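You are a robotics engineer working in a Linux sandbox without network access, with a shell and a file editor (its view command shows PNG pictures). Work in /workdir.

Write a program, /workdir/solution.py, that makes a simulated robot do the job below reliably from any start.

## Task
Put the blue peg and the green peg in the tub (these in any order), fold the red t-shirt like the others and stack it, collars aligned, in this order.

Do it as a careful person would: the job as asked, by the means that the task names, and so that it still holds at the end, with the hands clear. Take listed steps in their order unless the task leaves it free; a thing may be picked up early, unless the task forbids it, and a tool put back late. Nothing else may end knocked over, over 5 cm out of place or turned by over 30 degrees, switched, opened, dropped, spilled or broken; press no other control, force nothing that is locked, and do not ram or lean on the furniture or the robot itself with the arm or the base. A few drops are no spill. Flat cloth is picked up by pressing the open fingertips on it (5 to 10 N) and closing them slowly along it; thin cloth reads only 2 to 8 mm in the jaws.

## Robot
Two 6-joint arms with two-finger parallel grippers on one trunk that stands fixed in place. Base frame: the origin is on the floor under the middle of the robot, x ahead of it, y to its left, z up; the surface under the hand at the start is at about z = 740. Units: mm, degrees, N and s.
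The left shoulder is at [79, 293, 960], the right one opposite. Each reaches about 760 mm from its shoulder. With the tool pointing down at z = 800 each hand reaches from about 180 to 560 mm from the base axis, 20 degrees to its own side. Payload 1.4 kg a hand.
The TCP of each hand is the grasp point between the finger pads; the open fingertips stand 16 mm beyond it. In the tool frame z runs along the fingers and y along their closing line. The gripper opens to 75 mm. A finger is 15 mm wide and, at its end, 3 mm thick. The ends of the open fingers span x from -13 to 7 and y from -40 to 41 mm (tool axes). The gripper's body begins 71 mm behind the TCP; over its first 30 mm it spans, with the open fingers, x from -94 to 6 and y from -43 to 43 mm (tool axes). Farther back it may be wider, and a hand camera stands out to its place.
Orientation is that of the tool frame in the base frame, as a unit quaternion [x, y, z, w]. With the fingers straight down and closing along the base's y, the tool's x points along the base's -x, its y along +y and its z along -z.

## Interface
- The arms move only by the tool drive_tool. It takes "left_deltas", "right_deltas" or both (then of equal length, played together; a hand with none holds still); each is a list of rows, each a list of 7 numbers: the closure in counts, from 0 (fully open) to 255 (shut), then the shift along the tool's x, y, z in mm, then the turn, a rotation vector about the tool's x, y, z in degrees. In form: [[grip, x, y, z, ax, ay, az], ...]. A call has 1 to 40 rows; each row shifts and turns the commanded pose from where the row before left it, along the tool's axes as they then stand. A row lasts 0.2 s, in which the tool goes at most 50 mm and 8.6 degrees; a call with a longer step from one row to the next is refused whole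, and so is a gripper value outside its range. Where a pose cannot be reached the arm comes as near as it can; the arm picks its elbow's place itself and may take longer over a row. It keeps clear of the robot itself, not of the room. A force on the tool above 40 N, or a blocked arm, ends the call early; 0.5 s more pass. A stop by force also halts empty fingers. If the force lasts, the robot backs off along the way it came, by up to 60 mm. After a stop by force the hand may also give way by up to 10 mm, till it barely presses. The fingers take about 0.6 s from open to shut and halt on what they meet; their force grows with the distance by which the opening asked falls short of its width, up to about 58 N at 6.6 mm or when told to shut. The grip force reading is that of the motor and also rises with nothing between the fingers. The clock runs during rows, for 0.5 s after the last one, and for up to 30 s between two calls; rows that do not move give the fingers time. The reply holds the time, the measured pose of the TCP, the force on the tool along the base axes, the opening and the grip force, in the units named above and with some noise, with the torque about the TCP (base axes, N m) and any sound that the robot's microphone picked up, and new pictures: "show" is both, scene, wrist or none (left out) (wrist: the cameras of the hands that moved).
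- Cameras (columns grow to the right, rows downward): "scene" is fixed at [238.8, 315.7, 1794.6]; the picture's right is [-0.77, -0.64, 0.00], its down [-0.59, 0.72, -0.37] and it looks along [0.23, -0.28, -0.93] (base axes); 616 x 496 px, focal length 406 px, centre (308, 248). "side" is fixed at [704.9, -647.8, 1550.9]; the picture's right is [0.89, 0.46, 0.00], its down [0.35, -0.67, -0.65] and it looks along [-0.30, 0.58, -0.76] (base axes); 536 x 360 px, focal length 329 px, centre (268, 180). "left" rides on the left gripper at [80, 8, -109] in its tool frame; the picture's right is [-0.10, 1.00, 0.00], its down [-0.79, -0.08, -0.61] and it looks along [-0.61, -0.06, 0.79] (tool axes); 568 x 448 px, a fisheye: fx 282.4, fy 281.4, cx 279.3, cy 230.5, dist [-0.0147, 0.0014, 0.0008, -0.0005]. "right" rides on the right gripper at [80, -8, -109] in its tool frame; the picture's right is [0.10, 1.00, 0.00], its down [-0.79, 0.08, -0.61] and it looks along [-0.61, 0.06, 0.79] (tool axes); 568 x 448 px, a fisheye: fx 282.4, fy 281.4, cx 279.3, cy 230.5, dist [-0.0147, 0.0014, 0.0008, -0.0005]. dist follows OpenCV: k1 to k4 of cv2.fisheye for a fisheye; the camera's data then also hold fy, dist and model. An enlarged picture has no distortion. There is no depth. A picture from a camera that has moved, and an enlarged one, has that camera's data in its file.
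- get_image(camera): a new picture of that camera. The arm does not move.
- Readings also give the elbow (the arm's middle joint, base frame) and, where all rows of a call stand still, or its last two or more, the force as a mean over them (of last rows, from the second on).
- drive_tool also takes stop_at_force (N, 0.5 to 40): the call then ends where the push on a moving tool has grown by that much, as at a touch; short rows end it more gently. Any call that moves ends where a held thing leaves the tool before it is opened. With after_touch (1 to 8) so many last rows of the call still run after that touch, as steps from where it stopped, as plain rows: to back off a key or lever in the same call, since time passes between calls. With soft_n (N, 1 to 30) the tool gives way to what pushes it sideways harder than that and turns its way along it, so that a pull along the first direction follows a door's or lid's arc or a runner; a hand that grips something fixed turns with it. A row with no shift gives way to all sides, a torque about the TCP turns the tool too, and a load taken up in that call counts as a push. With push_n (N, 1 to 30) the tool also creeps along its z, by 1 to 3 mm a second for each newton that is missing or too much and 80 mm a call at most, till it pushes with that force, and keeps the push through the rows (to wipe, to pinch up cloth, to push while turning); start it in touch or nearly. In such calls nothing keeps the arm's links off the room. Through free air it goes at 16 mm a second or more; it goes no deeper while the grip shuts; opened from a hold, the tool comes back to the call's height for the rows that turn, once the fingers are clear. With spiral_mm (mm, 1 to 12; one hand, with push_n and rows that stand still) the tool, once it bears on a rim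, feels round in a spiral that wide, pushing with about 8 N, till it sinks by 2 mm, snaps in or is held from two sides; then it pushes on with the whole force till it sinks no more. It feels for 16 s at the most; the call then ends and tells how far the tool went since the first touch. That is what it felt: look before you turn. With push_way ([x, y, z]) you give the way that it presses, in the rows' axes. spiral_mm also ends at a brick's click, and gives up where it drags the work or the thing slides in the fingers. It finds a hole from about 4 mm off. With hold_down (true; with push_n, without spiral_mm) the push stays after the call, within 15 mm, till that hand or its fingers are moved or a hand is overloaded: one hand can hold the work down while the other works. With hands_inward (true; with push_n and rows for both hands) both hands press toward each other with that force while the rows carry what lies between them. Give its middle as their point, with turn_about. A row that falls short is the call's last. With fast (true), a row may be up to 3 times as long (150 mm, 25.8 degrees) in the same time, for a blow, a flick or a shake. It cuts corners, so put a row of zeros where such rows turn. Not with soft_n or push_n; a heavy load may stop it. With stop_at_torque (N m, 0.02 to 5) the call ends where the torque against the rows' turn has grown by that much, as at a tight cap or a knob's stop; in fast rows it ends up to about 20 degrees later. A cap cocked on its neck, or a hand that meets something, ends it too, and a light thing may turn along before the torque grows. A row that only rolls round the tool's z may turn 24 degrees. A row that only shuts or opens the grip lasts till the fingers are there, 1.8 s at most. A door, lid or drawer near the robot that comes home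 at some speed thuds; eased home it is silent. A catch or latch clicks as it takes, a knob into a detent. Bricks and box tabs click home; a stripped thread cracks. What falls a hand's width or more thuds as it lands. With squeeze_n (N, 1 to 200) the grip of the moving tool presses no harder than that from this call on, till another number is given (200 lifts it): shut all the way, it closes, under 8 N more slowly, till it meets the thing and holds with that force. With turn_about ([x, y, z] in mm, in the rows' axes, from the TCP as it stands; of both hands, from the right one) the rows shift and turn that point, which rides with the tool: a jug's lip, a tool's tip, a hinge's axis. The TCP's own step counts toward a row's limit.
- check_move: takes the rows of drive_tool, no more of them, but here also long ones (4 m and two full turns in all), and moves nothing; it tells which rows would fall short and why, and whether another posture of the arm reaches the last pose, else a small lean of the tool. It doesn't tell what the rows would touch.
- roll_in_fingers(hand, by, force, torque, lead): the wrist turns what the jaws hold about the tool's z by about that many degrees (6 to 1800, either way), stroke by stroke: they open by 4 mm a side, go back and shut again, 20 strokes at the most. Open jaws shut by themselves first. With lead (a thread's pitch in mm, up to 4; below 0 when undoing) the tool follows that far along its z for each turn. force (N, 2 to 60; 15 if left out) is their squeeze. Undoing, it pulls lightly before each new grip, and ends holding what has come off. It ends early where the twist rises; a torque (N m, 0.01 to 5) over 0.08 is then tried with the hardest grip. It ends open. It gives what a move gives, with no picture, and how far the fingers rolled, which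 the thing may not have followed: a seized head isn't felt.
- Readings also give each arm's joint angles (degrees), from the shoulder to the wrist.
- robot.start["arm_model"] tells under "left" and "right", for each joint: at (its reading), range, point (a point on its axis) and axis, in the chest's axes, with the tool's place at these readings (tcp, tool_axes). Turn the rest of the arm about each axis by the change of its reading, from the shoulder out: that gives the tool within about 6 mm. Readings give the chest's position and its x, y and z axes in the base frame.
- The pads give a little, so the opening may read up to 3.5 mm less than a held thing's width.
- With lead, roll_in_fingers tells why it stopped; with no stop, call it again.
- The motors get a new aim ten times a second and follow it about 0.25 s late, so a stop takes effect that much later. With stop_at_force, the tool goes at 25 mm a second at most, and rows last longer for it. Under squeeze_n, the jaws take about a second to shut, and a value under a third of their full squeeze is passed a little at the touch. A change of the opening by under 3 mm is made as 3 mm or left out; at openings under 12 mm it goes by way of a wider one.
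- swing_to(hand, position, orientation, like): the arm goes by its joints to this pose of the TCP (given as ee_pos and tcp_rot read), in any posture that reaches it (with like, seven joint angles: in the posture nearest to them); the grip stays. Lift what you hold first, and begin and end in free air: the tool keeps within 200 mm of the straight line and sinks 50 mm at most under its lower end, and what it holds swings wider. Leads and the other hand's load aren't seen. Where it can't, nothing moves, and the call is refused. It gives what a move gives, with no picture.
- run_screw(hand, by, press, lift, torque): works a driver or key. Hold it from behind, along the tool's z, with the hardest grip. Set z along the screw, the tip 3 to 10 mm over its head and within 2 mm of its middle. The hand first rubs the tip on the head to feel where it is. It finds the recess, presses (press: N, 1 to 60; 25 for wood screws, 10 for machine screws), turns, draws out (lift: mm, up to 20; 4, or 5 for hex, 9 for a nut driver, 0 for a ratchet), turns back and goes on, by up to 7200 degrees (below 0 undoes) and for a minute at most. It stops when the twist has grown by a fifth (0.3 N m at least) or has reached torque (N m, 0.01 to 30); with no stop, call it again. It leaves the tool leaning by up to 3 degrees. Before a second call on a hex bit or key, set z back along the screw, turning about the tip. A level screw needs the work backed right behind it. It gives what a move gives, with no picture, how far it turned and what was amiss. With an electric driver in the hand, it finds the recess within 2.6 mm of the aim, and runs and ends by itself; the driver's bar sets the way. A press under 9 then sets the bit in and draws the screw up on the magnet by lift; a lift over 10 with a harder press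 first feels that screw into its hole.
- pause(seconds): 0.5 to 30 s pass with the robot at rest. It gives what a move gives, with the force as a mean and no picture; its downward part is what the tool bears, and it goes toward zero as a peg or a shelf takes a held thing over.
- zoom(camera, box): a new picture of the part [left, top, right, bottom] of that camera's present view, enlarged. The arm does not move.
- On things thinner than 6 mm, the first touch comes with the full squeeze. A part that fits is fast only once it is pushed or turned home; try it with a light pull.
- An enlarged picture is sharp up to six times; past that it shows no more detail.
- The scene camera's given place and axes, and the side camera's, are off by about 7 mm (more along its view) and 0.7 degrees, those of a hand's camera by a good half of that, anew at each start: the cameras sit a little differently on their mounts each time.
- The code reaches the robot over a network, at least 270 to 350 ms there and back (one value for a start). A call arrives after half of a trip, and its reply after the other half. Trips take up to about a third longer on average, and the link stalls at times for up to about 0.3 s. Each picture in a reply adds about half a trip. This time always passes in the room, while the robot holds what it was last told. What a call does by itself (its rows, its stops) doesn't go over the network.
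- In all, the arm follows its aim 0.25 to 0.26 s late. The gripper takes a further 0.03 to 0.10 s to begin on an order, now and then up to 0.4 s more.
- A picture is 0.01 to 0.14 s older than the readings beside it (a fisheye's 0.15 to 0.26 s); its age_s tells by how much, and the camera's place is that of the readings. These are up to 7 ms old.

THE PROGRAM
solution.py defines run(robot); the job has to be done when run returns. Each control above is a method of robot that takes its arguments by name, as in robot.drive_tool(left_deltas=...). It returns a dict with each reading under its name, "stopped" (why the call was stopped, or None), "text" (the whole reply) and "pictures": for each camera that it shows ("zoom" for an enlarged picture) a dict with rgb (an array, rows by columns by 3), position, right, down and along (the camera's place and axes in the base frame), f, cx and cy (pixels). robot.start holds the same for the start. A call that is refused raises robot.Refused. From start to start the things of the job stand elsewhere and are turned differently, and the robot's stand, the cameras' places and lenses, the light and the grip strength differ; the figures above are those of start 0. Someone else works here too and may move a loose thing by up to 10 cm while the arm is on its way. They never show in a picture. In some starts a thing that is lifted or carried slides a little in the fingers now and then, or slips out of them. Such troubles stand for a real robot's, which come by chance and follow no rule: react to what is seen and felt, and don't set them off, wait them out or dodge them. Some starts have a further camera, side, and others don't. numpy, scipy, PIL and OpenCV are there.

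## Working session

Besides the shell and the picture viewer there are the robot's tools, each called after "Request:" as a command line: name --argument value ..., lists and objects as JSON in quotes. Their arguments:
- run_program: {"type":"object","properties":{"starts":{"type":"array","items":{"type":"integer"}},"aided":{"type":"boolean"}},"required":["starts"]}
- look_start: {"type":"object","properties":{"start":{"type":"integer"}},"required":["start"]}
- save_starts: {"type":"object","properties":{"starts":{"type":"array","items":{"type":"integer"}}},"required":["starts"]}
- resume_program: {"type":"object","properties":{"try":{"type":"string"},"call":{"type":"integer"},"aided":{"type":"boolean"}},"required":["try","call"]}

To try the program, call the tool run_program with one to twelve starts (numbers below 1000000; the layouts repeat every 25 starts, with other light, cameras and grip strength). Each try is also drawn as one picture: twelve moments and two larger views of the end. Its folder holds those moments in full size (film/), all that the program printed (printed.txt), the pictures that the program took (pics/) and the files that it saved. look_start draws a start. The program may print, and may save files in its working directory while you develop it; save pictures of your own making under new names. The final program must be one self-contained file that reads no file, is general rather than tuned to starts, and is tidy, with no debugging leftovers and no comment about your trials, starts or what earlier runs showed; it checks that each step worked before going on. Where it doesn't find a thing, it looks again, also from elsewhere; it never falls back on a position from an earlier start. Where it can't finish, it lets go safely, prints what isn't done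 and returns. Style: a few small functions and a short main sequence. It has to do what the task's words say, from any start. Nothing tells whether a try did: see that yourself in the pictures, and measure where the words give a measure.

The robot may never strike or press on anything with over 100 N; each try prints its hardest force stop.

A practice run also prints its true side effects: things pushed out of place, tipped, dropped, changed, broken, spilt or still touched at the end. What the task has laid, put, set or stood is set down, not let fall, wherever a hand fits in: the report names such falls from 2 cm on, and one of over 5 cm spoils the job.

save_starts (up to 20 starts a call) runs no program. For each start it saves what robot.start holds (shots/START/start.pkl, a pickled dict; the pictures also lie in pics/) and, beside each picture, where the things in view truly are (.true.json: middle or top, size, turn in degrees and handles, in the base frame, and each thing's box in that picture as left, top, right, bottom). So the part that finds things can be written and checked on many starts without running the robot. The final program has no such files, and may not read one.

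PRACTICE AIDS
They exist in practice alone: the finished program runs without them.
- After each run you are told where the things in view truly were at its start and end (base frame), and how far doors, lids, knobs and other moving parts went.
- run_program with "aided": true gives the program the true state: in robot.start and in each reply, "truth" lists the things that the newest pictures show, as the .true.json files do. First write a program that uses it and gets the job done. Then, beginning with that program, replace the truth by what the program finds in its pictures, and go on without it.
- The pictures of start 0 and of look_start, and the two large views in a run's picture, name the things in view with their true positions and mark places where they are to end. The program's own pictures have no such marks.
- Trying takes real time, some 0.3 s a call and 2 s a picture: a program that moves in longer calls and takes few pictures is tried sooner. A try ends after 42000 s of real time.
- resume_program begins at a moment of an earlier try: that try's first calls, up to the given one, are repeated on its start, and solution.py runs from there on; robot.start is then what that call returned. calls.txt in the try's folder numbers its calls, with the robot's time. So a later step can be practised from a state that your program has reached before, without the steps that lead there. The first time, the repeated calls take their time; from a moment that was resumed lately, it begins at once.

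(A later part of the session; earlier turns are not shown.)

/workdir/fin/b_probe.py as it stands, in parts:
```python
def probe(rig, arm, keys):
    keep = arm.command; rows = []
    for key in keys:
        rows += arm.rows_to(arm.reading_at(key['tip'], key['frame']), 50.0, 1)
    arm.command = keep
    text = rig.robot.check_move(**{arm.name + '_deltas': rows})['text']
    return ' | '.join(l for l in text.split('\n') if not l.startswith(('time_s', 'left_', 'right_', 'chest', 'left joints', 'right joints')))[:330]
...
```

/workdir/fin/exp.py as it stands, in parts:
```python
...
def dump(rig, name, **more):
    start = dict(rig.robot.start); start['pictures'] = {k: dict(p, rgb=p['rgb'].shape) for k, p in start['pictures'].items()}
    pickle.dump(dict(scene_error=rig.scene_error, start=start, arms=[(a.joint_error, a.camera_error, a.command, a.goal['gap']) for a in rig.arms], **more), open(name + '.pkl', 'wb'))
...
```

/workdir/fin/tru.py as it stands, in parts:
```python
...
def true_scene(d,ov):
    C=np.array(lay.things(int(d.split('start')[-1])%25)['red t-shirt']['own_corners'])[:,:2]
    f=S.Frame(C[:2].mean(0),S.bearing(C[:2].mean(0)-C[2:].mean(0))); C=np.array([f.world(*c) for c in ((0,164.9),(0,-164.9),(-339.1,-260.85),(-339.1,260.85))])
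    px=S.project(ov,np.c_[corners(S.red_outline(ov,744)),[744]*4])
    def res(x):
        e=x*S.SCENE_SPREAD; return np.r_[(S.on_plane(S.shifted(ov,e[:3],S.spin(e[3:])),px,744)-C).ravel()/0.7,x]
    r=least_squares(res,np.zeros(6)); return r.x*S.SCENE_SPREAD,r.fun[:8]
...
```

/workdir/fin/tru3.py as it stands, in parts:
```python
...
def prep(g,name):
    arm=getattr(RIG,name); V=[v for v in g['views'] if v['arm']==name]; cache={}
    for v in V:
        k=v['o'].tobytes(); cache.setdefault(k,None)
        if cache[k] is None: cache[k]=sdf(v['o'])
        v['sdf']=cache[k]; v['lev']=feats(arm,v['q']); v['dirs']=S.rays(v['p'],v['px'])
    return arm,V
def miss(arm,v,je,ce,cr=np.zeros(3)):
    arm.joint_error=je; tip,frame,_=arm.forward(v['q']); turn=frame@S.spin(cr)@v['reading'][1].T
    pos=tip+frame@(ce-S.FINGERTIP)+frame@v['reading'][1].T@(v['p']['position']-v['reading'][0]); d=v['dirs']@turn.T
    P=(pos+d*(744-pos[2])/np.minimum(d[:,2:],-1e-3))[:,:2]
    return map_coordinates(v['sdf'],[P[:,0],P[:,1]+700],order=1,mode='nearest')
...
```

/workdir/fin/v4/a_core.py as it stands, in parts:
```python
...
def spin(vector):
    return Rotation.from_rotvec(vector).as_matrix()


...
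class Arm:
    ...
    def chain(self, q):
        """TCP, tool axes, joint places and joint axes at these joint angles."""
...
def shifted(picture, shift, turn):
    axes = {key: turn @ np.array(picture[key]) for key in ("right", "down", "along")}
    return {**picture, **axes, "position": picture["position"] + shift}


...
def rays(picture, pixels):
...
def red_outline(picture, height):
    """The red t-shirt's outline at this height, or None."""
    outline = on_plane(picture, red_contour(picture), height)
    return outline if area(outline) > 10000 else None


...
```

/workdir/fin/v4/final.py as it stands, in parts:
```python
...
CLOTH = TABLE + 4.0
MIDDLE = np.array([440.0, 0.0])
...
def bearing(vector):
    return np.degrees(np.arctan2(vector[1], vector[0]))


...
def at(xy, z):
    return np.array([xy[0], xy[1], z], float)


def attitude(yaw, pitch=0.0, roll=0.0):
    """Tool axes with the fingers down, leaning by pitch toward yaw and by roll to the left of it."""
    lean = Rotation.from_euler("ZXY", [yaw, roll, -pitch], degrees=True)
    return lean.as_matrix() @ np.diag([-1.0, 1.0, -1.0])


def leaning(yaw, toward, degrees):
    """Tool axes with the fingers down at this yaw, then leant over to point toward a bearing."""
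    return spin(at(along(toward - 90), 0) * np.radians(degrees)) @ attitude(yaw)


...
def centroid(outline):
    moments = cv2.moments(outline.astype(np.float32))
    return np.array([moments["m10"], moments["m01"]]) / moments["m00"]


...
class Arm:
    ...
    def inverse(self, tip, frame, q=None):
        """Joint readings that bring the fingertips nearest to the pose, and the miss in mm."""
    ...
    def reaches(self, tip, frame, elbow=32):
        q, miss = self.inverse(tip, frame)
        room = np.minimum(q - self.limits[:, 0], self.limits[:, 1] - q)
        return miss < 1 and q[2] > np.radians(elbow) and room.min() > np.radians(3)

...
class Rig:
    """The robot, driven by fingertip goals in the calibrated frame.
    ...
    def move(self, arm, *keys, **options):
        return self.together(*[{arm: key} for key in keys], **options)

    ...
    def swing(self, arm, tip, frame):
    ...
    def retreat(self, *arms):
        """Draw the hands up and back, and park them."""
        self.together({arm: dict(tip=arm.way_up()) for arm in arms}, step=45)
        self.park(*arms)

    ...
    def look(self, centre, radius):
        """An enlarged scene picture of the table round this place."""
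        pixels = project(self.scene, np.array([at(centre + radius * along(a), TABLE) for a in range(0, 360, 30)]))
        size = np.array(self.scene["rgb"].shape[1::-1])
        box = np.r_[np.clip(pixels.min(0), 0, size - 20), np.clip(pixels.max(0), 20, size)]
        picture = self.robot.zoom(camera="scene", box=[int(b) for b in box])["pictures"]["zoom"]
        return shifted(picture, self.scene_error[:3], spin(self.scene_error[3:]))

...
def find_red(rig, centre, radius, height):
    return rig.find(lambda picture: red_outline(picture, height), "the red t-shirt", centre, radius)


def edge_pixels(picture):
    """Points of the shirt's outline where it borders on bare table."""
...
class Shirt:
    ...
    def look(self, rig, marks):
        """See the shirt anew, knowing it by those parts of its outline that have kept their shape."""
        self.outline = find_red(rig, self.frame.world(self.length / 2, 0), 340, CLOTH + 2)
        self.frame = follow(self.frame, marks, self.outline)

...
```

```bash
cd /workdir/fin; cat > tru4.py <<'E'
from tru3 import *
def single(arm,v):
    """true camera pose minus the read one: shift in base axes, turn in tool axes"""
    Rt=v['reading'][1]
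    def m(x):
        pos=v['p']['position']+x[:3]*10; d=v['dirs']@(Rt@S.spin(np.radians(x[3:]*4))@Rt.T).T
        P=(pos+d*(744-pos[2])/np.minimum(d[:,2:],-1e-3))[:,:2]
        return v['w']*map_coordinates(v['sdf'],[P[:,0],P[:,1]+700],order=1,mode='nearest')
    x=np.zeros(6)
    for s in (30,8,1.5): r=least_squares(lambda x:np.r_[m(x),x*1.0],x,loss='soft_l1',f_scale=s,max_nfev=60); x=r.x
    sd=np.sqrt(np.diag(np.linalg.inv(r.jac.T@r.jac)))
    return x[:3]*10,x[3:]*4,np.median(np.abs(m(x))),sd*[10,10,10,4,4,4]
if __name__=='__main__':
  for key in sys.argv[1:]:
    g=[g for g in G if g['d'].endswith(key[:-1])][-1]; arm,V=prep(g,'left' if key[-1]=='l' else 'right'); print(key)
    for v in V:
        a,b,c,sd=single(arm,v); print(v['f'][-13:-4],len(v['px']),'q',np.degrees(v['q']).round(0),'lev',(v['lev']*1000)[3:].round(),'shift',a,'turn',b,f'{c:.2f}','sd',sd[[2,4]])
E
python3 tru4.py 320l 320r 318l 300l 304r 331l
```

```text
320l
/007_left 159 q [ -5.  13. 116.  45.  89.  -5.] lev [-41.  -4.  -0.] shift [6.9 0.6 0.9] turn [-0.2  5.6  1.8] 0.34 sd [0.7 0.1]
/008_left 97 q [ 5. 51. 66. 57. 90.  6.] lev [-40.   5.  -0.] shift [ 6.2 -0.5  8.2] turn [-2.3  5.1  1.4] 0.11 sd [1.3 0.4]
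/009_left 102 q [25. 36. 92. 46. 90.  5.] lev [-40.   5.  -0.] shift [ 6.4 11.2  2.7] turn [-2.1  5.   2. ] 0.18 sd [0.9 0.3]
/011_left 112 q [52. 49. 69. 56. 90. -3.] lev [-40.  -3.   0.] shift [13.5  8.9  3.9] turn [-2.5  6.4  1.3] 0.17 sd [0.8 0.3]
/012_left 132 q [ 43.   4. 131.  40.  86. -37.] lev [-33. -29.  -0.] shift [16.9  9.7  7. ] turn [2.8 6.4 1.2] 0.14 sd [0.9 0.3]
/014_left 107 q [ 14.  -5. 127.  53.  87. -26.] lev [-37. -20.  -1.] shift [13.3  3.2  7.1] turn [0.9 5.6 1.7] 0.17 sd [1.7 0.2]
/032_left 63 q [-18.  16. 118.  40.  88. -77.] lev [  1. -51.   5.] shift [ 1.6 -7.7 -1.3] turn [ 3.1 -0.2  2. ] 0.58 sd [1.2 0.3]
/070_left 68 q [-19.  63.  38.  72.  88.  -1.] lev [-38.   1.  -2.] shift [-4.3 -5.5 -1.2] turn [-0.5 12.9  1.7] 0.11 sd [3.5 0.5]
/072_left 40 q [-20.  55.  53.  55.  88.   1.] lev [-11.   3.  -2.] shift [ 0.7 -5.6  6.3] turn [ 1.1  2.1 -0.1] 0.25 sd [2.7 0.6]
/073_left 64 q [-21.  56.  53.  66.  88.   0.] lev [-43.   2.  -2.] shift [  0.3 -14.9   3.9] turn [-0.6  4.7  0.1] 0.19 sd [2.1 0.5]
/074_left 63 q [-21.  63.  39.  73.  88.  -0.] lev [-41.   1.  -2.] shift [-1.6 -7.7  2.1] turn [-0.1  9.1  1.4] 0.12 sd [3.1 0.7]
/134_left 73 q [ 36.  69.  42.  29. 121.  39.] lev [59.  0. -6.] shift [-11.   30.9  -8. ] turn [-5.3  8.8  7.6] 0.14 sd [2.4 0.5]
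/142_left 81 q [ 37.  68.  45.  26. 123.  40.] lev [61. -1. -6.] shift [ 0.8 13.8  1.9] turn [-13.    9.9   4.6] 0.33 sd [1.  0.2]
/150_left 74 q [ 37.  68.  46.  25. 123.  40.] lev [61. -1. -6.] shift [  1.9   6.3 -17.8] turn [-16.    6.    2.9] 0.34 sd [2.6 0.6]
/158_left 66 q [ 37.  68.  45.  26. 123.  40.] lev [61. -1. -6.] shift [-0.6  7.4 -8.5] turn [-16.6   8.2   3. ] 0.33 sd [2.2 0.5]
/166_left 71 q [ 37.  68.  46.  26. 123.  40.] lev [61. -1. -6.] shift [-3. 13. -7.] turn [-13.2   7.4   3.5] 0.36 sd [2.3 0.5]
/174_left 74 q [ 37.  67.  46.  25. 123.  39.] lev [60. -1. -5.] shift [ -2.2  24.4 -14.3] turn [-4.1  5.8  7.4] 0.09 sd [4.5 1.1]
320r
018_right 75 q [24. 35. 84. 55. 92. 25.] lev [-36.  20.  -0.] shift [ 1.  -5.8  2.6] turn [ 2.9  3.5 -0.5] 0.10 sd [1.7 0.4]
019_right 98 q [ 33.  65.  40.  53. 104.  31.] lev [ 7. 13. -0.] shift [-4.6 -8.6 -1. ] turn [ 5.3  6.6 -1.2] 0.10 sd [1.9 0.4]
021_right 123 q [46. 64. 39. 65. 96. 26.] lev [-21.  17.  -0.] shift [ 0.2 -7.5  2.3] turn [5.  3.8 0.2] 0.38 sd [0.6 0.1]
022_right 109 q [67. 66. 38. 52. 95. 11.] lev [ 4.  5. -0.] shift [  7.  -11.5  -5.5] turn [ 3.7  5.4 -0.2] 0.25 sd [1.1 0.3]
024_right 126 q [ 58.  31.  95.  49.  88. -23.] lev [-39. -18.  -0.] shift [ 10.1 -15.1   3.4] turn [-0.   5.   0.4] 0.13 sd [0.9 0.2]
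025_right 158 q [39. 23. 95. 56. 90. -1.] lev [-41.  -0.  -0.] shift [ 5.4 -9.1  3.6] turn [ 1.3  4.4 -0.4] 0.14 sd [1.1 0.2]
049_right 147 q [ 42.  61.  43.  71.  89. -11.] lev [-42. -10.   0.] shift [  3.7 -14.1   1.6] turn [0.6 5.1 0.4] 0.21 sd [0.6 0.2]
089_right 154 q [39. 48. 68. 60. 89. 82.] lev [ 4. 54. -5.] shift [ 3.4 -3.5 -3.6] turn [ 5.2 -0.9 -0.3] 0.21 sd [0.5 0.2]
318l
/007_left 114 q [-4. 34. 85. 54. 89. -4.] lev [-40.  -3.  -0.] shift [ 1.7 -5.6  9.5] turn [ 0.1  4.2 -0.7] 0.12 sd [1.4 0.2]
/008_left 98 q [ 6. 67. 37. 59. 92.  6.] lev [-13.   4.   0.] shift [-10.3  -1.5  -0.5] turn [-1.4  7.7 -0.5] 0.10 sd [2.4 0.6]
/010_left 122 q [21. 56. 57. 62. 90.  1.] lev [-42.   1.   0.] shift [1.1 4.5 5.6] turn [-1.   2.7 -0.5] 0.28 sd [0.6 0.1]
/011_left 104 q [ 45.  66.  38.  71.  89. -10.] lev [-40.  -8.  -0.] shift [-1.3  0.9  0.1] turn [-2.5  4.9 -1.2] 0.23 sd [1.  0.3]
/013_left 128 q [ 31.  17. 115.  43.  85. -49.] lev [-25. -36.   0.] shift [5.6 8.9 7.4] turn [ 2.2  4.2 -0.9] 0.15 sd [0.9 0.2]
/014_left 116 q [ 10.  16. 105.  55.  87. -30.] lev [-35. -24.  -0.] shift [2.4 1.8 7.7] turn [ 1.1  3.2 -0.5] 0.14 sd [1.8 0.2]
/033_left 100 q [-16.  66.  36.  76.  89. -31.] lev [-40. -27.   0.] shift [-4.4 -9.9 -0.2] turn [ 3.2  5.7 -1.3] 0.14 sd [1.3 0.3]
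/034_left 87 q [-16.  63.  39.  70.  89. -32.] lev [-28. -27.   3.] shift [-2.8 -8.6  5.6] turn [ 2.   3.8 -1.2] 0.10 sd [2.4 0.3]
/035_left 93 q [-16.  62.  43.  70.  89. -32.] lev [-34. -27.   2.] shift [-1.3 -8.6  4.4] turn [ 2.1  3.4 -0.9] 0.15 sd [1.8 0.3]
/073_left 88 q [-24.  32.  95.  49.  89. -41.] lev [-32. -35.   2.] shift [  4.  -11.8   2.6] turn [ 2.8  2.8 -1. ] 0.18 sd [1.9 0.2]
/123_left 64 q [ 41.  71.  43.  22. 121.  32.] lev [62. -3. -3.] shift [ 0.3 14.2 -8.6] turn [-2.4  5.5  3.6] 0.08 sd [3.2 0.9]
/131_left 73 q [ 41.  70.  44.  22. 122.  33.] lev [63. -4. -3.] shift [ 0.3 16.3 -7.7] turn [-2.2  6.5  4.3] 0.08 sd [3.9 1. ]
300l
/007_left 110 q [ 7. 31. 89. 53. 90.  7.] lev [-39.   6.  -0.] shift [ 5.3 10.2  1.7] turn [1.  3.9 1.9] 0.33 sd [1.2 0.2]
/008_left 97 q [16. 65. 39. 59. 95. 15.] lev [-12.   9.  -0.] shift [-4.9 13.7 -1.9] turn [-1.3  8.6  2.4] 0.09 sd [2.6 0.5]
/009_left 118 q [31. 58. 53. 64. 91. 11.] lev [-41.   9.   0.] shift [10.  14.  -0.4] turn [-0.   4.3  2.1] 0.24 sd [0.8 0.2]
/011_left 105 q [54. 66. 36. 68. 90. -1.] lev [-31.  -1.  -0.] shift [15.3 10.9 -2.4] turn [0.1 4.4 2.1] 0.18 sd [1.3 0.3]
/012_left 121 q [ 43.  21. 111.  44.  87. -37.] lev [-32. -29.   0.] shift [15.8  8.8 -1.9] turn [3.5 2.9 1.8] 0.12 sd [1.  0.2]
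/014_left 128 q [ 21.  16. 105.  54.  88. -19.] lev [-38. -15.  -0.] shift [4.  1.6 1.7] turn [0.5 2.9 2.2] 0.48 sd [0.8 0.1]
/032_left 95 q [-10.  32.  93.  50.  90. -48.] lev [-26. -40.   3.] shift [3.  2.4 6.9] turn [3.  1.3 1.1] 0.60 sd [0.9 0.1]
/067_left 87 q [ -8.  63.  38.  72.  90. -58.] lev [-15. -46.   5.] shift [-2.   8.4 -4.2] turn [4.7 1.5 0. ] 0.43 sd [0.9 0.2]
304r
018_right 59 q [24. 30. 92. 52. 92. 24.] lev [-36.  19.  -0.] shift [ 3.2 -0.8 -1.5] turn [ 1.9  1.7 -0.3] 0.50 sd [1.3 0.3]
020_right 83 q [ 31.  67.  37.  60. 100.  29.] lev [-7. 15.  0.] shift [ 0.7 -9.3 -5.5] turn [2.6 4.9 0.1] 0.12 sd [3.3 0.7]
021_right 124 q [45. 65. 39. 69. 93. 25.] lev [-33.  19.   0.] shift [ 7.1 -4.6 -3.9] turn [2.4 3.  0.8] 0.40 sd [0.5 0.1]
023_right 103 q [67. 69. 32. 57. 94. 11.] lev [-1.  6. -0.] shift [ 10.9  -1.6 -11.6] turn [1.8 3.7 0.2] 0.18 sd [1.3 0.3]
024_right 125 q [ 59.  30.  98.  48.  88. -21.] lev [-40. -17.  -0.] shift [10.  -5.2 -5.2] turn [-1.1  3.   1.3] 0.17 sd [0.9 0.2]
026_right 125 q [ 40.  19. 101.  55.  90.  -0.] lev [-42.  -0.  -0.] shift [10.1 -2.6 -5.6] turn [-0.1  2.9  0.2] 0.16 sd [1.  0.2]
050_right 211 q [ 46.  48.  66.  61.  90. -60.] lev [-17. -46.   3.] shift [ 2.4 -8.5 -8.9] turn [-2.3  1.5  1.2] 0.19 sd [0.4 0.1]
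056_right 73 q [ 14.  55.  51.  71.  91. -71.] lev [-11. -52.   3.] shift [2.8 0.9 0.4] turn [-1.4  0.5  0.9] 0.74 sd [1.  0.1]
062_right 64 q [ 14.  55.  40.  82.  90. -71.] lev [-11. -51.   3.] shift [ 5.4 -4.7 -3.4] turn [-1.5 -0.2  0.4] 0.27 sd [1.6 0.3]
084_right 121 q [39. 53. 59. 65. 90. 35.] lev [-36.  31.  -2.] shift [ 6.4 -7.3 -5.3] turn [1.7 2.5 0. ] 0.20 sd [0.7 0.2]
090_right 74 q [ 14.  55.  51.  71.  91. -70.] lev [-11. -51.   3.] shift [-0.2 -0.9 -0.6] turn [-0.4 -0.2 -0.3] 0.51 sd [1.3 0.2]
095_right 65 q [ 14.  55.  40.  81.  90. -71.] lev [ -9. -51.   3.] shift [-0.8 -3.3 -1.9] turn [-0.6 -0.2 -0.3] 0.47 sd [0.9 0.2]
127_right 114 q [30. 41. 88. 48. 90. -7.] lev [-46.  -7.   0.] shift [ 7.1 -3.5  0.5] turn [-0.4  4.   0.9] 0.22 sd [1.2 0.2]
331l
/007_left 106 q [ 7. 36. 82. 56. 90.  7.] lev [-40.   6.  -0.] shift [-5.9  4.5  3. ] turn [-0.3  0.  -0. ] 0.17 sd [1.3 0.2]
/008_left 101 q [16. 68. 34. 57. 96. 15.] lev [-2.  8. -0.] shift [-10.1   1.2   5.5] turn [-0.8  0.1 -0.3] 0.12 sd [1.7 0.4]
/009_left 133 q [30. 67. 35. 72. 91.  9.] lev [-39.   8.  -0.] shift [-7.3  2.7  3.3] turn [-1.4 -0.6 -0. ] 0.32 sd [0.6 0.1]
/011_left 117 q [52. 65. 39. 59. 89. -3.] lev [-14.  -2.  -0.] shift [-4.1  3.   1.1] turn [-1.9  0.9  0.6] 0.13 sd [1.  0.3]
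/012_left 130 q [ 41.  25. 104.  46.  86. -39.] lev [-31. -30.  -0.] shift [1.2 5.9 6.5] turn [-1.4  1.  -0.1] 0.15 sd [0.7 0.2]
/014_left 147 q [ 21.  20.  99.  55.  88. -19.] lev [-39. -15.  -0.] shift [-2.1  7.   2.8] turn [-0.9 -0.1  0.5] 0.15 sd [1.2 0.2]
/032_left 117 q [-4. 36. 89. 55. 89.  3.] lev [-54.   4.  -1.] shift [-5.2  0.9  2.1] turn [-0.3 -0.1  0.5] 0.18 sd [1.5 0.3]
/069_left 96 q [ 4. 59. 48. 74. 89. 22.] lev [-51.  21.  -1.] shift [-6.4  0.5  1.4] turn [-0.2 -0.2  0.6] 0.15 sd [2.1 0.4]
/141_left 97 q [14. 65. 44. 51. 94. 14.] lev [-2.  8. -1.] shift [ 1.7 -0.4 -3.6] turn [-2.   0.8  0. ] 0.19 sd [1.2 0.3]
```

```bash
cd /workdir/fin; cat > probe_tail.py <<'E'


def run(robot):
    import pickle
    rig = Rig(robot)
    outline = find_red(rig, MIDDLE, 400, CLOTH)
    overview = rig.look(centroid(outline), 380)
    rng, out = np.random.default_rng(1), []
    pts = np.c_[outline[::12], np.full(len(outline[::12]), CLOTH)]
    for arm in rig.arms:
        sg = arm.side
        axes = np.array([[-0.10 * sg, 1, 0], [-0.79, -0.08 * sg, -0.61], [-0.61, -0.06 * sg, 0.79]])
        poses = []
        while len(poses) < 34:
            tip = np.array([rng.uniform(280, 700), sg * rng.uniform(-60, 400), rng.uniform(800, 900)])
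            head = bearing(tip[:2] - arm.base)
            lean = rng.choice([rng.uniform(0, 15), rng.uniform(15, 55)])
            frame = leaning(head + sg * rng.uniform(-100, 40), head + rng.uniform(-50, 50), lean)
            if not arm.reaches(tip, frame, elbow=28):
                continue
            cam = tip + frame @ [80, 8 * sg, -125]
            if cam[2] < 830 or cam[0] < 230:
                continue
            d = (pts - cam) @ (frame @ axes.T)
            ok = (np.abs(np.arctan2(d[:, 0], d[:, 2])) < 0.9) & (np.abs(np.arctan2(d[:, 1], d[:, 2]) + 0.15) < 0.55)
            ok &= (cam[2] - CLOTH) / np.linalg.norm(pts - cam, axis=1) > 0.25
            if ok.mean() > 0.27:
                poses.append((tip, frame, arm.inverse(tip, frame)[0]))
        rig.swing(arm, at(arm.base + [320, 0], 920), attitude(0))
        k = 0
        while poses:
            tip, frame, _ = poses.pop(int(np.argmin([np.abs(p[2] - arm.q).sum() for p in poses])))
            try:
                q0 = arm.q
                reply = rig.move(arm, dict(tip=tip, frame=frame), dict(rows=2), show="wrist")
                for again in range(2 if k % 4 == 0 else 1):
                    if again:
                        reply = rig.move(arm, dict(rows=5), show="wrist")
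                    p = reply["pictures"][arm.name]
                    out.append(dict(arm=arm.name, reading=arm.reading, q=arm.q, q0=q0, command=arm.command, again=again, px=edge_pixels(p),
                                    p={k: v for k, v in p.items() if k != "rgb"}))
                k += 1
            except Trouble as trouble:
                print(trouble)
        rig.retreat(arm)
    pickle.dump(dict(views=out, overview=overview, end=rig.look(centroid(outline), 380)), open("probe.pkl", "wb"))
E
cat final.py probe_tail.py > ../solution.py; cd ..; python3 -c "import solution"
```

```text
(no output)
```

Request:
run_program --starts '[320,318,300,331]'

```text
start 320: the program ran to its end; ended at 228 s after 97 calls; force stops 0; side effects: none; picture: runs/041_start320/film.png
truly, at the start (base frame, mm): blue peg middle [350.0, 427.0, 747.0], turned 121.0 degrees; peg tub top [555.0, -299.0, 744.0], turned -53.0 degrees; green peg middle [516.0, 455.0, 747.0], turned -161.0 degrees; red t-shirt middle [396.0, 93.0, 742.0], its own corners (two of the hem, then the upper outer ends) [[596.0, 296.0, 742.0], [652.0, -32.0, 742.0], [326.0, -175.0, 743.0], [240.0, 322.0, 743.0]], the middle of its top edge [196.0, 58.0, 742.0], 100% lying open; folded yellow t-shirt middle [280.0, -342.0, 771.0], turned -93.0 degrees; folded blue t-shirt middle [290.0, -353.0, 750.0], turned -95.0 degrees; tub middle [555.0, -299.0, 765.0], turned -53.0 degrees
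truly, at the end (base frame, mm): blue peg middle [350.0, 427.0, 747.0], turned 121.0 degrees; peg tub top [555.0, -299.0, 744.0], turned -53.0 degrees; green peg middle [516.0, 455.0, 747.0], turned -161.0 degrees; red t-shirt middle [396.0, 93.0, 742.0], its own corners (two of the hem, then the upper outer ends) [[596.0, 296.0, 742.0], [652.0, -32.0, 742.0], [326.0, -175.0, 743.0], [240.0, 322.0, 743.0]], the middle of its top edge [196.0, 58.0, 742.0], 100% lying open; white test lead middle [262.0, -564.0, 743.0]; red test lead middle [262.0, -666.0, 743.0]; white test plug middle [380.0, -588.0, 746.0], turned -90.0 degrees; white test plug middle [380.0, -540.0, 746.0], turned -90.0 degrees; red test plug middle [380.0, -642.0, 746.0], turned -90.0 degrees; folded yellow t-shirt middle [280.0, -342.0, 771.0], turned -93.0 degrees; red test plug middle [380.0, -690.0, 746.0], turned -90.0 degrees; folded blue t-shirt middle [290.0, -353.0, 750.0], turned -95.0 degrees

start 318: the program ran to its end; ended at 231 s after 97 calls; force stops 0; side effects: none; picture: runs/041_start318/film.png
truly, at the start (base frame, mm): blue peg middle [518.0, 447.0, 747.0], turned 166.0 degrees; peg tub top [710.0, -178.0, 744.0], turned -81.0 degrees; green peg middle [384.0, 469.0, 747.0], turned 164.0 degrees; red t-shirt middle [482.0, 82.0, 742.0], its own corners (two of the hem, then the upper outer ends) [[701.0, 265.0, 742.0], [725.0, -68.0, 742.0], [386.0, -179.0, 743.0], [349.0, 325.0, 743.0]], the middle of its top edge [280.0, 67.0, 742.0], 100% lying open; folded yellow t-shirt middle [355.0, -360.0, 771.0], turned -108.0 degrees; folded blue t-shirt middle [361.0, -369.0, 750.0], turned -110.0 degrees
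truly, at the end (base frame, mm): blue peg middle [518.0, 447.0, 747.0], turned 166.0 degrees; peg tub top [710.0, -178.0, 744.0], turned -81.0 degrees; green peg middle [384.0, 469.0, 747.0], turned 164.0 degrees; red t-shirt middle [482.0, 82.0, 742.0], its own corners (two of the hem, then the upper outer ends) [[701.0, 265.0, 742.0], [725.0, -68.0, 742.0], [386.0, -179.0, 743.0], [349.0, 325.0, 743.0]], the middle of its top edge [280.0, 67.0, 742.0], 100% lying open; white test lead middle [312.0, -564.0, 743.0]; red test lead middle [312.0, -666.0, 743.0]; white test plug middle [430.0, -588.0, 746.0], turned -90.0 degrees; folded yellow t-shirt middle [355.0, -360.0, 771.0], turned -108.0 degrees; white test plug middle [430.0, -540.0, 746.0], turned -90.0 degrees; red test plug middle [430.0, -642.0, 746.0], turned -90.0 degrees; folded blue t-shirt middle [361.0, -369.0, 750.0], turned -110.0 degrees; red test plug middle [430.0, -690.0, 746.0], turned -90.0 degrees; brown test plug middle [431.0, -744.0, 746.0], turned -90.0 degrees

start 300: the program ran to its end; ended at 236 s after 97 calls; force stops 0; side effects: none; picture: runs/041_start300/film.png
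truly, at the start (base frame, mm): blue peg middle [430.0, 394.0, 747.0], turned -41.0 degrees; peg tub top [601.0, -387.0, 744.0], turned -83.0 degrees; green peg middle [560.0, 404.0, 747.0], turned -52.0 degrees; red t-shirt middle [444.0, 15.0, 742.0], its own corners (two of the hem, then the upper outer ends) [[677.0, 179.0, 742.0], [674.0, -154.0, 742.0], [326.0, -236.0, 743.0], [332.0, 269.0, 743.0]], the middle of its top edge [241.0, 17.0, 742.0], 100% lying open; folded yellow t-shirt middle [339.0, -402.0, 771.0], turned -86.0 degrees; black key stem middle [370.0, 795.0, 764.0], turned -90.0 degrees; folded blue t-shirt middle [352.0, -407.0, 750.0], turned -89.0 degrees; brass contact rail middle [435.0, 777.0, 755.0], turned -90.0 degrees; black key stem middle [370.0, 830.0, 764.0], turned -90.0 degrees
truly, at the end (base frame, mm): blue peg middle [430.0, 394.0, 747.0], turned -41.0 degrees; peg tub top [601.0, -387.0, 744.0], turned -83.0 degrees; green peg middle [560.0, 404.0, 747.0], turned -52.0 degrees; red t-shirt middle [444.0, 15.0, 742.0], its own corners (two of the hem, then the upper outer ends) [[677.0, 179.0, 742.0], [674.0, -154.0, 742.0], [326.0, -236.0, 743.0], [332.0, 269.0, 743.0]], the middle of its top edge [241.0, 17.0, 742.0], 100% lying open; white test lead middle [312.0, -664.0, 743.0]; folded yellow t-shirt middle [339.0, -402.0, 771.0], turned -86.0 degrees; red test lead middle [312.0, -766.0, 743.0]; folded blue t-shirt middle [352.0, -407.0, 750.0], turned -89.0 degrees; white test plug middle [430.0, -640.0, 746.0], turned -90.0 degrees; white test plug middle [430.0, -688.0, 746.0], turned -90.0 degrees; red test plug middle [430.0, -742.0, 746.0], turned -90.0 degrees; brass contact rail middle [435.0, 777.0, 755.0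], turned -90.0 degrees; red test plug middle [430.0, -790.0, 746.0], turned -90.0 degrees

start 331: the program ran to its end; ended at 239 s after 97 calls; force stops 0; side effects: none; picture: runs/041_start331/film.png
truly, at the start (base frame, mm): blue peg middle [425.0, 323.0, 747.0], turned -173.0 degrees; peg tub top [632.0, -323.0, 744.0], turned -61.0 degrees; green peg middle [512.0, 251.0, 747.0], turned 17.0 degrees; red t-shirt middle [476.0, 21.0, 742.0], its own corners (two of the hem, then the upper outer ends) [[703.0, 193.0, 742.0], [711.0, -140.0, 742.0], [367.0, -234.0, 743.0], [355.0, 270.0, 743.0]], the middle of its top edge [273.0, 16.0, 742.0], 100% lying open; black key stem middle [370.0, 795.0, 764.0], turned -90.0 degrees; brass contact rail middle [435.0, 777.0, 755.0], turned -90.0 degrees; black key stem middle [370.0, 830.0, 764.0], turned -90.0 degrees
truly, at the end (base frame, mm): blue peg middle [425.0, 323.0, 747.0], turned -173.0 degrees; peg tub top [632.0, -323.0, 744.0], turned -61.0 degrees; green peg middle [512.0, 251.0, 747.0], turned 17.0 degrees; red t-shirt middle [476.0, 21.0, 742.0], its own corners (two of the hem, then the upper outer ends) [[703.0, 193.0, 742.0], [711.0, -140.0, 742.0], [367.0, -234.0, 743.0], [355.0, 270.0, 743.0]], the middle of its top edge [273.0, 16.0, 742.0], 100% lying open; white test lead middle [312.0, -664.0, 743.0]; folded yellow t-shirt middle [347.0, -464.0, 771.0], turned -110.0 degrees; red test lead middle [312.0, -766.0, 743.0]; folded blue t-shirt middle [353.0, -472.0, 750.0], turned -113.0 degrees; white test plug middle [430.0, -640.0, 746.0], turned -90.0 degrees; white test plug middle [430.0, -688.0, 746.0], turned -90.0 degrees; red test plug middle [430.0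, -742.0, 746.0], turned -90.0 degrees
```

```bash
cd /workdir; cp fin/v4/final.py solution.py; ls runs/040_*
```

```text
ls: cannot access 'runs/040_*': No such file or directory
```

```bash
cd /workdir/fin; ls ../runs/041_start320; cat > pr.py <<'E'
from tru3 import *
from tru4 import single
def load(n):
    d=f'/workdir/runs/041_start{n}'; P=pickle.load(open(d+'/probe.pkl','rb')); ov=P['overview']; e,_=true_scene(d,ov)
    o=S.red_outline(S.shifted(ov,e[:3],S.spin(e[3:])),744); V=[]
    for v in P['views']:
        p=v['p']; px=v['px'][::3]; st=-S.rays(p,px)[:,2]; px,st=px[st>.2],st[st>.2]
        if len(px)>40: V.append(dict(v,px=px,w=1/(1+(p['position'][2]-S.TABLE)/st**2/p['f']),o=o))
    return dict(d=d,views=V,scene=e)
def job(a):
    g=load(a[0]); arm,V=prep(g,a[1]); rows=[]
    for v in V:
        s,t,c,sd=single(arm,v); rows.append(dict(q=v['q'],q0=v['q0'],again=v['again'],shift=s,turn=t,c=c,sd=sd,lev=v['lev'],R=v['reading'][1],cam=v['p']['position'],qc=None,command=v['command'],reading=v['reading']))
    return rows
KEYS=[(n,a) for n in (320,318,300,331) for a in ('left','right')]
if __name__=='__main__':
    import multiprocessing as mp
    with mp.Pool(2) as p: R=dict(zip(KEYS,p.map(job,KEYS)))
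    pickle.dump(R,open('pr.pkl','wb'))
    for r in R[320,'left']:
        arm=RIG.left; A=arm.chain(r['q'])[3]; w=r['R']@r['turn']; j=np.linalg.solve(A[3:].T,w)
        print(r['again'],np.degrees(r['q']).round(0),np.sign(r['q']-r['q0']).astype(int)[1:],'lev',(r['lev']*1000)[1:5].round(),'wrist',j,'shift',r['shift'].round(),f"{r['c']:.2f} {r['sd'][4]:.1f}")
E
time python3 pr.py
```

```text
calls.txt
film
film.png
pics
printed.txt
probe.pkl
solution.py
0 [14. 25. 92. 59. 87.  3.] [ 1  1 -1 -1  1] lev [211. 199. -46.   5.] wrist [ 5.3  2.7 -1.8] shift [4. 2. 9.] 0.43 0.1
1 [14. 25. 92. 59. 87.  3.] [ 1  1 -1 -1  1] lev [212. 199. -46.   5.] wrist [ 5.8  1.6 -2. ] shift [10.  7.  7.] 0.23 0.1
0 [ 7. 31. 87. 56. 93. -9.] [ 1 -1 -1  1 -1] lev [236. 204. -40. -12.] wrist [ 4.3  1.  -1.6] shift [3. 1. 1.] 0.27 0.1
0 [34. 35. 88. 49. 94.  9.] [ 1  1 -1  1  1] lev [254. 203. -35.   4.] wrist [ 5.9  3.3 -0.9] shift [0. 2. 6.] 0.31 0.1
0 [35. 41. 85. 22. 99. 12.] [ 1 -1 -1  1  1] lev [302. 261.  27.   2.] wrist [ 6.9  4.2 -1.4] shift [-0.  1. -5.] 0.09 0.2
0 [ 45.  25. 101.  13. 118.  29.] [-1  1 -1  1  1] lev [255. 287.  54.  -2.] wrist [ 7.1  3.6 -1.9] shift [  5.   7. -14.] 0.19 0.2
1 [ 45.  25. 101.  13. 118.  29.] [-1  1 -1  1  1] lev [255. 287.  54.  -2.] wrist [ 7.2  4.2 -1.6] shift [  5.   5. -15.] 0.18 0.2
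0 [ 15.  20. 115.  15.  73.  30.] [-1  1  1 -1  1] lev [207. 237.  21.  37.] wrist [ 7.5  3.4 -1.9] shift [ 8. -3.  4.] 0.17 0.2
0 [  6.  20. 114.  15.  87.  12.] [ 1 -1  1  1 -1] lev [211. 240.  22.  12.] wrist [ 6.6  1.6 -1.3] shift [ 0. -2.  4.] 0.10 0.2
0 [ 15.  18. 123.  -6.  89.  26.] [-1  1 -1  1  1] lev [212. 261.  59.  17.] wrist [ 7.1  1.8 -1.8] shift [-2.  3. -5.] 0.08 0.3
0 [ 11.   3. 132.  13.  84.  30.] [-1  1  1 -1  1] lev [136. 241.  26.  28.] wrist [ 6.9  2.3 -1.9] shift [ 7.  1. -1.] 0.24 0.1
1 [ 11.   3. 132.  13.  84.  31.] [-1  1  1 -1  1] lev [136. 241.  26.  28.] wrist [ 7.1  2.1 -2. ] shift [ 6.  2. -0.] 0.22 0.1
0 [ -3.  -6. 149.  -2.  93.  -2.] [-1  1 -1  1 -1] lev [ 90. 238.  41.  -3.] wrist [ 7.6  1.  -1.5] shift [ 3. -1.  5.] 0.12 0.3
0 [ -2.   7. 137.  15.  84. -44.] [ 1 -1  1 -1 -1] lev [136. 205.  12. -30.] wrist [ 4.7  1.  -0.9] shift [ 4. -1.  3.] 0.30 0.1
0 [ 33.  11. 131.  19.  73. -60.] [ 1 -1  1 -1 -1] lev [159. 218.  20. -27.] wrist [ 5.8  2.2 -0.9] shift [ 0.  8. -3.] 0.18 0.2
0 [ 45.  10. 128.  15. 101. -68.] [-1 -1 -1  1 -1] lev [166. 245.  36. -53.] wrist [ 6.8  1.  -1.6] shift [12.  7. -5.] 0.16 0.1
1 [ 45.   9. 128.  16. 101. -68.] [-1 -1 -1  1 -1] lev [166. 246.  36. -53.] wrist [ 7.   1.2 -1.8] shift [13.  7. -4.] 0.15 0.1
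0 [ 46.   9. 133.  30.  84. -85.] [-1  1  1 -1 -1] lev [147. 211.  13. -47.] wrist [ 7.1  2.7 -1.6] shift [14.  7.  1.] 0.18 0.2
0 [ 21.  19. 118.  29.  85. -85.] [ 1 -1 -1  1  1] lev [207. 243.  30. -47.] wrist [ 7.2  1.1 -2.2] shift [13.  0. -2.] 0.17 0.1
0 [ -4.  21. 106.  23.  74. -81.] [ 1 -1 -1 -1  1] lev [241. 295.  64. -31.] wrist [ 6.8  1.3 -1.6] shift [ 6. -3. -3.] 0.27 0.1
0 [ -6.  37.  81.  31.  59. -94.] [ 1 -1  1 -1 -1] lev [320. 324.  80. -15.] wrist [ 7.1  1.9 -1.6] shift [ 8. -5. -3.] 0.14 0.2
1 [ -6.  37.  81.  31.  59. -94.] [ 1 -1  1 -1 -1] lev [321. 325.  81. -15.] wrist [ 7.5  1.8 -1.8] shift [ 7. -6. -4.] 0.14 0.2
0 [  5.  42.  68.  40.  72. -30.] [ 1 -1  1  1  1] lev [315. 280.  29.  -7.] wrist [ 6.4  1.6 -1.5] shift [ 3. -0.  1.] 0.14 0.2
0 [  9.  52.  64.  48.  77. -29.] [ 1 -1  1  1  1] lev [327. 240.  -6. -12.] wrist [ 6.   1.4 -1.5] shift [3. 1. 5.] 0.12 0.3
0 [ 40.  48.  63.  66.  86. -29.] [-1 -1  1  1 -1] lev [301. 212. -38. -22.] wrist [ 5.8  3.3 -1. ] shift [3. 1. 7.] 0.23 0.1
0 [ 29.  50.  60.  69.  91. -42.] [ 1 -1  1  1 -1] lev [308. 215. -36. -37.] wrist [ 6.4  2.  -1.4] shift [12.  2.  9.] 0.15 0.1
1 [ 29.  50.  60.  69.  91. -42.] [ 1 -1  1  1 -1] lev [308. 215. -36. -37.] wrist [ 6.3  2.1 -1.5] shift [11.  1.  9.] 0.14 0.2
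0 [ 21.  61.  40.  68.  88. -60.] [ 1 -1 -1 -1 -1] lev [355. 248.  -4. -44.] wrist [10.3  2.  -1.6] shift [ -1.   2. -11.] 0.16 0.1
0 [ -3.  57.  53.  69.  90. -20.] [-1  1  1  1  1] lev [322. 204. -47. -19.] wrist [ 4.2  1.2 -0.3] shift [-1. -7.  7.] 0.30 0.2
0 [15. 55. 44. 74. 89.  9.] [-1 -1  1 -1  1] lev [323. 214. -37.  10.] wrist [ 6.4  2.8 -1.7] shift [2. 2. 5.] 0.13 0.2
0 [ 50.  43.  70.  64.  88. -13.] [-1  1 -1 -1 -1] lev [282. 202. -46. -11.] wrist [ 5.3  3.8 -0.6] shift [6. 3. 3.] 0.29 0.1
1 [ 50.  43.  73.  64.  89. -13.] [-1  1 -1  1 -1] lev [277. 194. -53. -11.] wrist [ 5.9  3.1 -1. ] shift [10.  5.  3.] 0.24 0.2
0 [ 27.  15. 107.  54.  88. -24.] [-1  1 -1 -1 -1] lev [167. 201. -39. -20.] wrist [ 6.7  1.9 -1.6] shift [15.  5.  8.] 0.18 0.2
0 [ 16.  22. 111.  25.  94. -45.] [ 1  1 -1  1 -1] lev [215. 236.  14. -39.] wrist [ 6.3  0.7 -1.3] shift [7. 1. 0.] 0.29 0.1
0 [ 43.  23.  93.  51.  97. -54.] [ 1 -1  1  1 -1] lev [225. 242.  -4. -49.] wrist [ 5.4  3.1 -0.9] shift [0. 3. 3.] 0.26 0.1
0 [ 27. -10. 131.  50.  98. -52.] [-1  1 -1  1  1] lev [ 67. 227. -14. -49.] wrist [ 6.   1.6 -2. ] shift [16.  2.  2.] 0.17 0.2
1 [ 27. -10. 131.  50.  98. -52.] [-1  1 -1  1  1] lev [ 68. 227. -13. -49.] wrist [ 6.2  1.1 -2.1] shift [16.  4.  3.] 0.15 0.3
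0 [ 42.   2. 142. -14. 113. -46.] [ 1  1 -1  1  1] lev [135. 256.  62. -37.] wrist [ 6.4  2.1 -1.9] shift [ 3.  3. -4.] 0.09 0.3
0 [ 58.  24. 118.  -8. 109. -66.] [ 1 -1  1 -1 -1] lev [238. 261.  64. -46.] wrist [ 5.8  2.2 -1.3] shift [  9.  10. -10.] 0.10 0.5
0 [ 36.  27. 118.  12.  52.  12.] [ 1 -1  1 -1  1] lev [213. 190.  -3.  40.] wrist [ 5.8  3.1 -2.8] shift [  4.  -1. -11.] 0.29 0.2
0 [-10.  34.  82.  40.  77.   7.] [ 1 -1  1  1 -1] lev [272. 247.   1.  17.] wrist [ 6.3  1.4 -1.5] shift [ 5. -7.  5.] 0.11 0.3
1 [-10.  34.  82.  40.  77.   7.] [ 1 -1  1  1 -1] lev [273. 248.   2.  17.] wrist [ 6.5  1.8 -1.5] shift [ 4. -8.  8.] 0.10 0.5
0 [-22. -25. 158.  18.  70. -94.] [-1  1 -1 -1 -1] lev [ 35. 295.  75. -27.] wrist [ 6.2  1.1 -1. ] shift [  9. -10. -13.] 0.14 0.2
real	0m4.375s
user	0m7.503s
sys	0m0.230s
```

```bash
cd /workdir/fin; cat > pr2.py <<'E'
from pr import *
def parts(x,v,extra):
    e=x[:9]*S.ARM_SPREAD; je=e[:6].copy(); cr=np.zeros(3)
    for k,val in zip(extra,x[9:]):
        j=int(k[1])
        if k[0]=='g': je[j]+=np.radians(val*(10 if j>2 else 3))*(v['lev'][j]-[0,.25,.23,-.03,0,0][j])
        if k[0]=='b': je[j]+=np.radians(val*.5)*np.tanh(v['lev'][j]/.01)
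        if k[0]=='d': je[j]+=np.radians(val*.3)*np.tanh((v['q'][j]-v['q0'][j])/.02)
        if k[0]=='s': je[j]+=val*.01*(v['q'][j]-np.radians([20,35,90,45,90,0])[j])
        if k[0]=='r': cr[j]=np.radians(val*.3)
    return je,e[6:],cr
def fit(arm,V,extra,x0=None):
    n=9+len(extra); M=lambda x:np.concatenate([v['w']*miss(arm,v,*parts(x,v,extra)) for v in V])
    x=np.zeros(n) if x0 is None else np.r_[x0,np.zeros(n-len(x0))]
    for s in (30,10,4,2,1,1,1,1)[0 if x0 is None else 3:]:
        w=1/np.sqrt(1+(M(x)/s)**2)/3
        x=least_squares(lambda x:np.r_[M(x)*w,x],x,max_nfev=3,diff_step=None).x
    return x,np.sum(rob(M(x),1)**2)+x@x
SETS=['','r0 r1 r2','g1 g2','g3 g4','g1 g2 g3 g4','b3 b4 b5','d0 d1 d2 d3 d4 d5','s0 s1 s2 s3 s4 s5','r0 r1 r2 g1 g2 g3 g4 b3 b4 b5 d0 d1 d2 d3 d4 d5']
def job(a):
    g=load(a[0]); arm,V=prep(g,a[1]); V=[v for v in V if not v['again']]; x,c=fit(arm,V,[]); out=[(x,c)]
    for s in SETS[1:]: out.append(fit(arm,V,s.split(),x))
    return out
if __name__=='__main__':
    import multiprocessing as mp
    with mp.Pool(2) as p: R=p.map(job,KEYS)
    for k,r in zip(KEYS,R): print(k,[round(c) for x,c in r])
    for i in (0,4,5,8):
        print(SETS[i])
        for k,r in zip(KEYS,R): print(k[0],k[1][0],r[i][0])
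E
time python3 pr2.py
```

```text
(320, 'left') [1655, 1462, 1464, 1454, 1456, 1456, 1399, 1419, 1365]
(320, 'right') [1210, 934, 949, 941, 936, 944, 935, 906, 914]
(318, 'left') [1299, 1216, 1210, 1175, 1170, 1178, 1189, 1135, 1113]
(318, 'right') [751, 690, 658, 638, 622, 655, 616, 642, 537]
(300, 'left') [1359, 1247, 1256, 1235, 1225, 1235, 1222, 1218, 1165]
(300, 'right') [1518, 1448, 1448, 1448, 1441, 1456, 1428, 1388, 1401]
(331, 'left') [519, 486, 416, 484, 411, 484, 401, 400, 296]
(331, 'right') [448, 426, 390, 424, 385, 423, 359, 377, 292]

320 l [ 0.1  0.4  0.2  1.6  0.7 -0.  -0.   0.1  0.3]
320 r [-0.5  0.6  0.   1.5  0.8  0.1 -0.  -0.   0. ]
318 l [-0.1  0.5  0.   1.2  0.5  0.2  0.   0.   0.1]
318 r [-0.   0.  -0.   0.   0.6  0.1 -0.4 -0.2 -0.9]
300 l [-0.1  0.7  0.1  1.2  0.2 -0.4 -0.1  0.1  0.2]
300 r [-0.   0.4 -0.   0.9  0.8 -0.   0.1  0.   0.2]
331 l [ 0.  -0.  -0.  -0.   0.4  0.   1.2  0.7 -1.2]
331 r [ 0.  -0.  -0.  -0.2 -0.1 -1.3  0.2 -0.1 -1.2]
g1 g2 g3 g4
320 l [ 0.   0.5 -0.   1.9  0.9 -0.  -0.1  0.3  0.6 -0.1 -0.   0.3  0. ]
320 r [-0.9  0.9  0.   1.7  0.9  0.4 -0.  -0.1  0.2  0.1  0.2  0.   0. ]
318 l [-0.1  0.7 -0.1  1.2  0.6  0.4  0.   0.3  0.3  0.1  0.1  0.5 -0.3]
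318 r [-0.   0.   0.  -0.   0.7  0.1 -0.6 -0.4 -1.4  0.   0.5  0.6  0.1]
300 l [-0.2  0.9 -0.   1.3  0.1 -0.5 -0.2  0.4  0.6  0.2  0.   0.4  0. ]
300 r [ 0.   0.5  0.   1.   0.9 -0.1  0.  -0.   0.5  0.1  0.3  0.1 -0.2]
331 l [ 0.1 -0.  -0.  -0.   0.4  0.1  1.6  0.9 -1.5  0.5  0.1  0.1 -0. ]
331 r [ 0.1  0.   0.  -0.2 -0.1 -1.3  0.4 -0.2 -1.5  0.5  0.1  0.1  0.1]
b3 b4 b5
320 l [ 0.   0.6  0.1  1.9  0.9 -0.  -0.1  0.3  0.6  0.1  0.  -0. ]
320 r [-0.9  1.  -0.   1.7  0.9  0.4  0.  -0.1  0.2 -0.   0.   0. ]
318 l [-0.1  0.7  0.   1.3  0.6  0.4 -0.   0.3  0.4  0.4 -0.1  0.1]
318 r [-0.   0.  -0.   0.1  0.7  0.1 -0.4 -0.3 -1.3  0.4  0.3  0. ]
300 l [-0.2  0.9 -0.   1.3  0.1 -0.5 -0.1  0.3  0.5  0.3  0.   0. ]
300 r [ 0.   0.6 -0.   1.   0.9 -0.1  0.1 -0.   0.5  0.   0.   0. ]
331 l [ 0.   0.  -0.  -0.1  0.4  0.   1.6  0.8 -1.5 -0.  -0.   0.1]
331 r [ 0.   0.1 -0.  -0.2 -0.2 -1.3  0.4 -0.2 -1.4 -0.   0.1 -0. ]
r0 r1 r2 g1 g2 g3 g4 b3 b4 b5 d0 d1 d2 d3 d4 d5
320 l [ 0.   0.8 -0.   1.9  0.9 -0.1 -0.1  0.4  0.6 -0.  -0.  -0.  -0.3  0.   0.2  0.   0.1  0.   0.  -0.7 -0.   0.  -0.1 -0.1 -0.1]
320 r [-0.9  0.9 -0.   1.7  0.9  0.4  0.  -0.1  0.3 -0.1  0.1  0.2 -0.   0.2  0.  -0.  -0.   0.1  0.  -0.1 -0.1 -0.  -0.  -0.  -0.3]
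318 l [-0.   0.7 -0.   1.3  0.6  0.4  0.   0.3  0.4  0.   0.1 -0.1  0.2  0.1  0.2 -0.3  0.3 -0.   0.  -0.5 -0.   0.  -0.  -0.2 -0.1]
318 r [ 0.   0.  -0.   0.   0.7  0.1 -0.6 -0.5 -1.4  0.   0.1  0.   0.1  0.6  0.5  0.   0.1  0.3  0.  -0.6 -0.2 -0.  -0.2 -0.1  0. ]
300 l [-0.2  1.  -0.1  1.3  0.1 -0.5 -0.3  0.4  0.6  0.   0.  -0.   0.3 -0.   0.3 -0.   0.2  0.  -0.  -0.3 -0.   0.   0.  -0.4 -0.2]
300 r [ 0.   0.6 -0.1  1.   0.9 -0.1 -0.   0.   0.4 -0.1  0.2 -0.   0.   0.4  0.  -0.2 -0.   0.   0.  -0.4 -0.  -0.1 -0.2 -0.  -0.1]
331 l [ 0.1  0.  -0.  -0.   0.4  0.1  1.5  0.8 -1.5 -0.   0.  -0.   0.6  0.   0.  -0.1  0.   0.  -0.  -0.3 -0.1  0.1 -0.3 -0.6 -0.3]
331 r [ 0.   0.   0.  -0.2 -0.2 -1.3  0.4 -0.1 -1.5 -0.   0.   0.   0.6  0.   0.   0.   0.   0.  -0.  -0.3 -0.2  0.  -0.5 -0.6  0. ]
real	0m41.444s
user	1m19.965s
sys	0m0.259s
```

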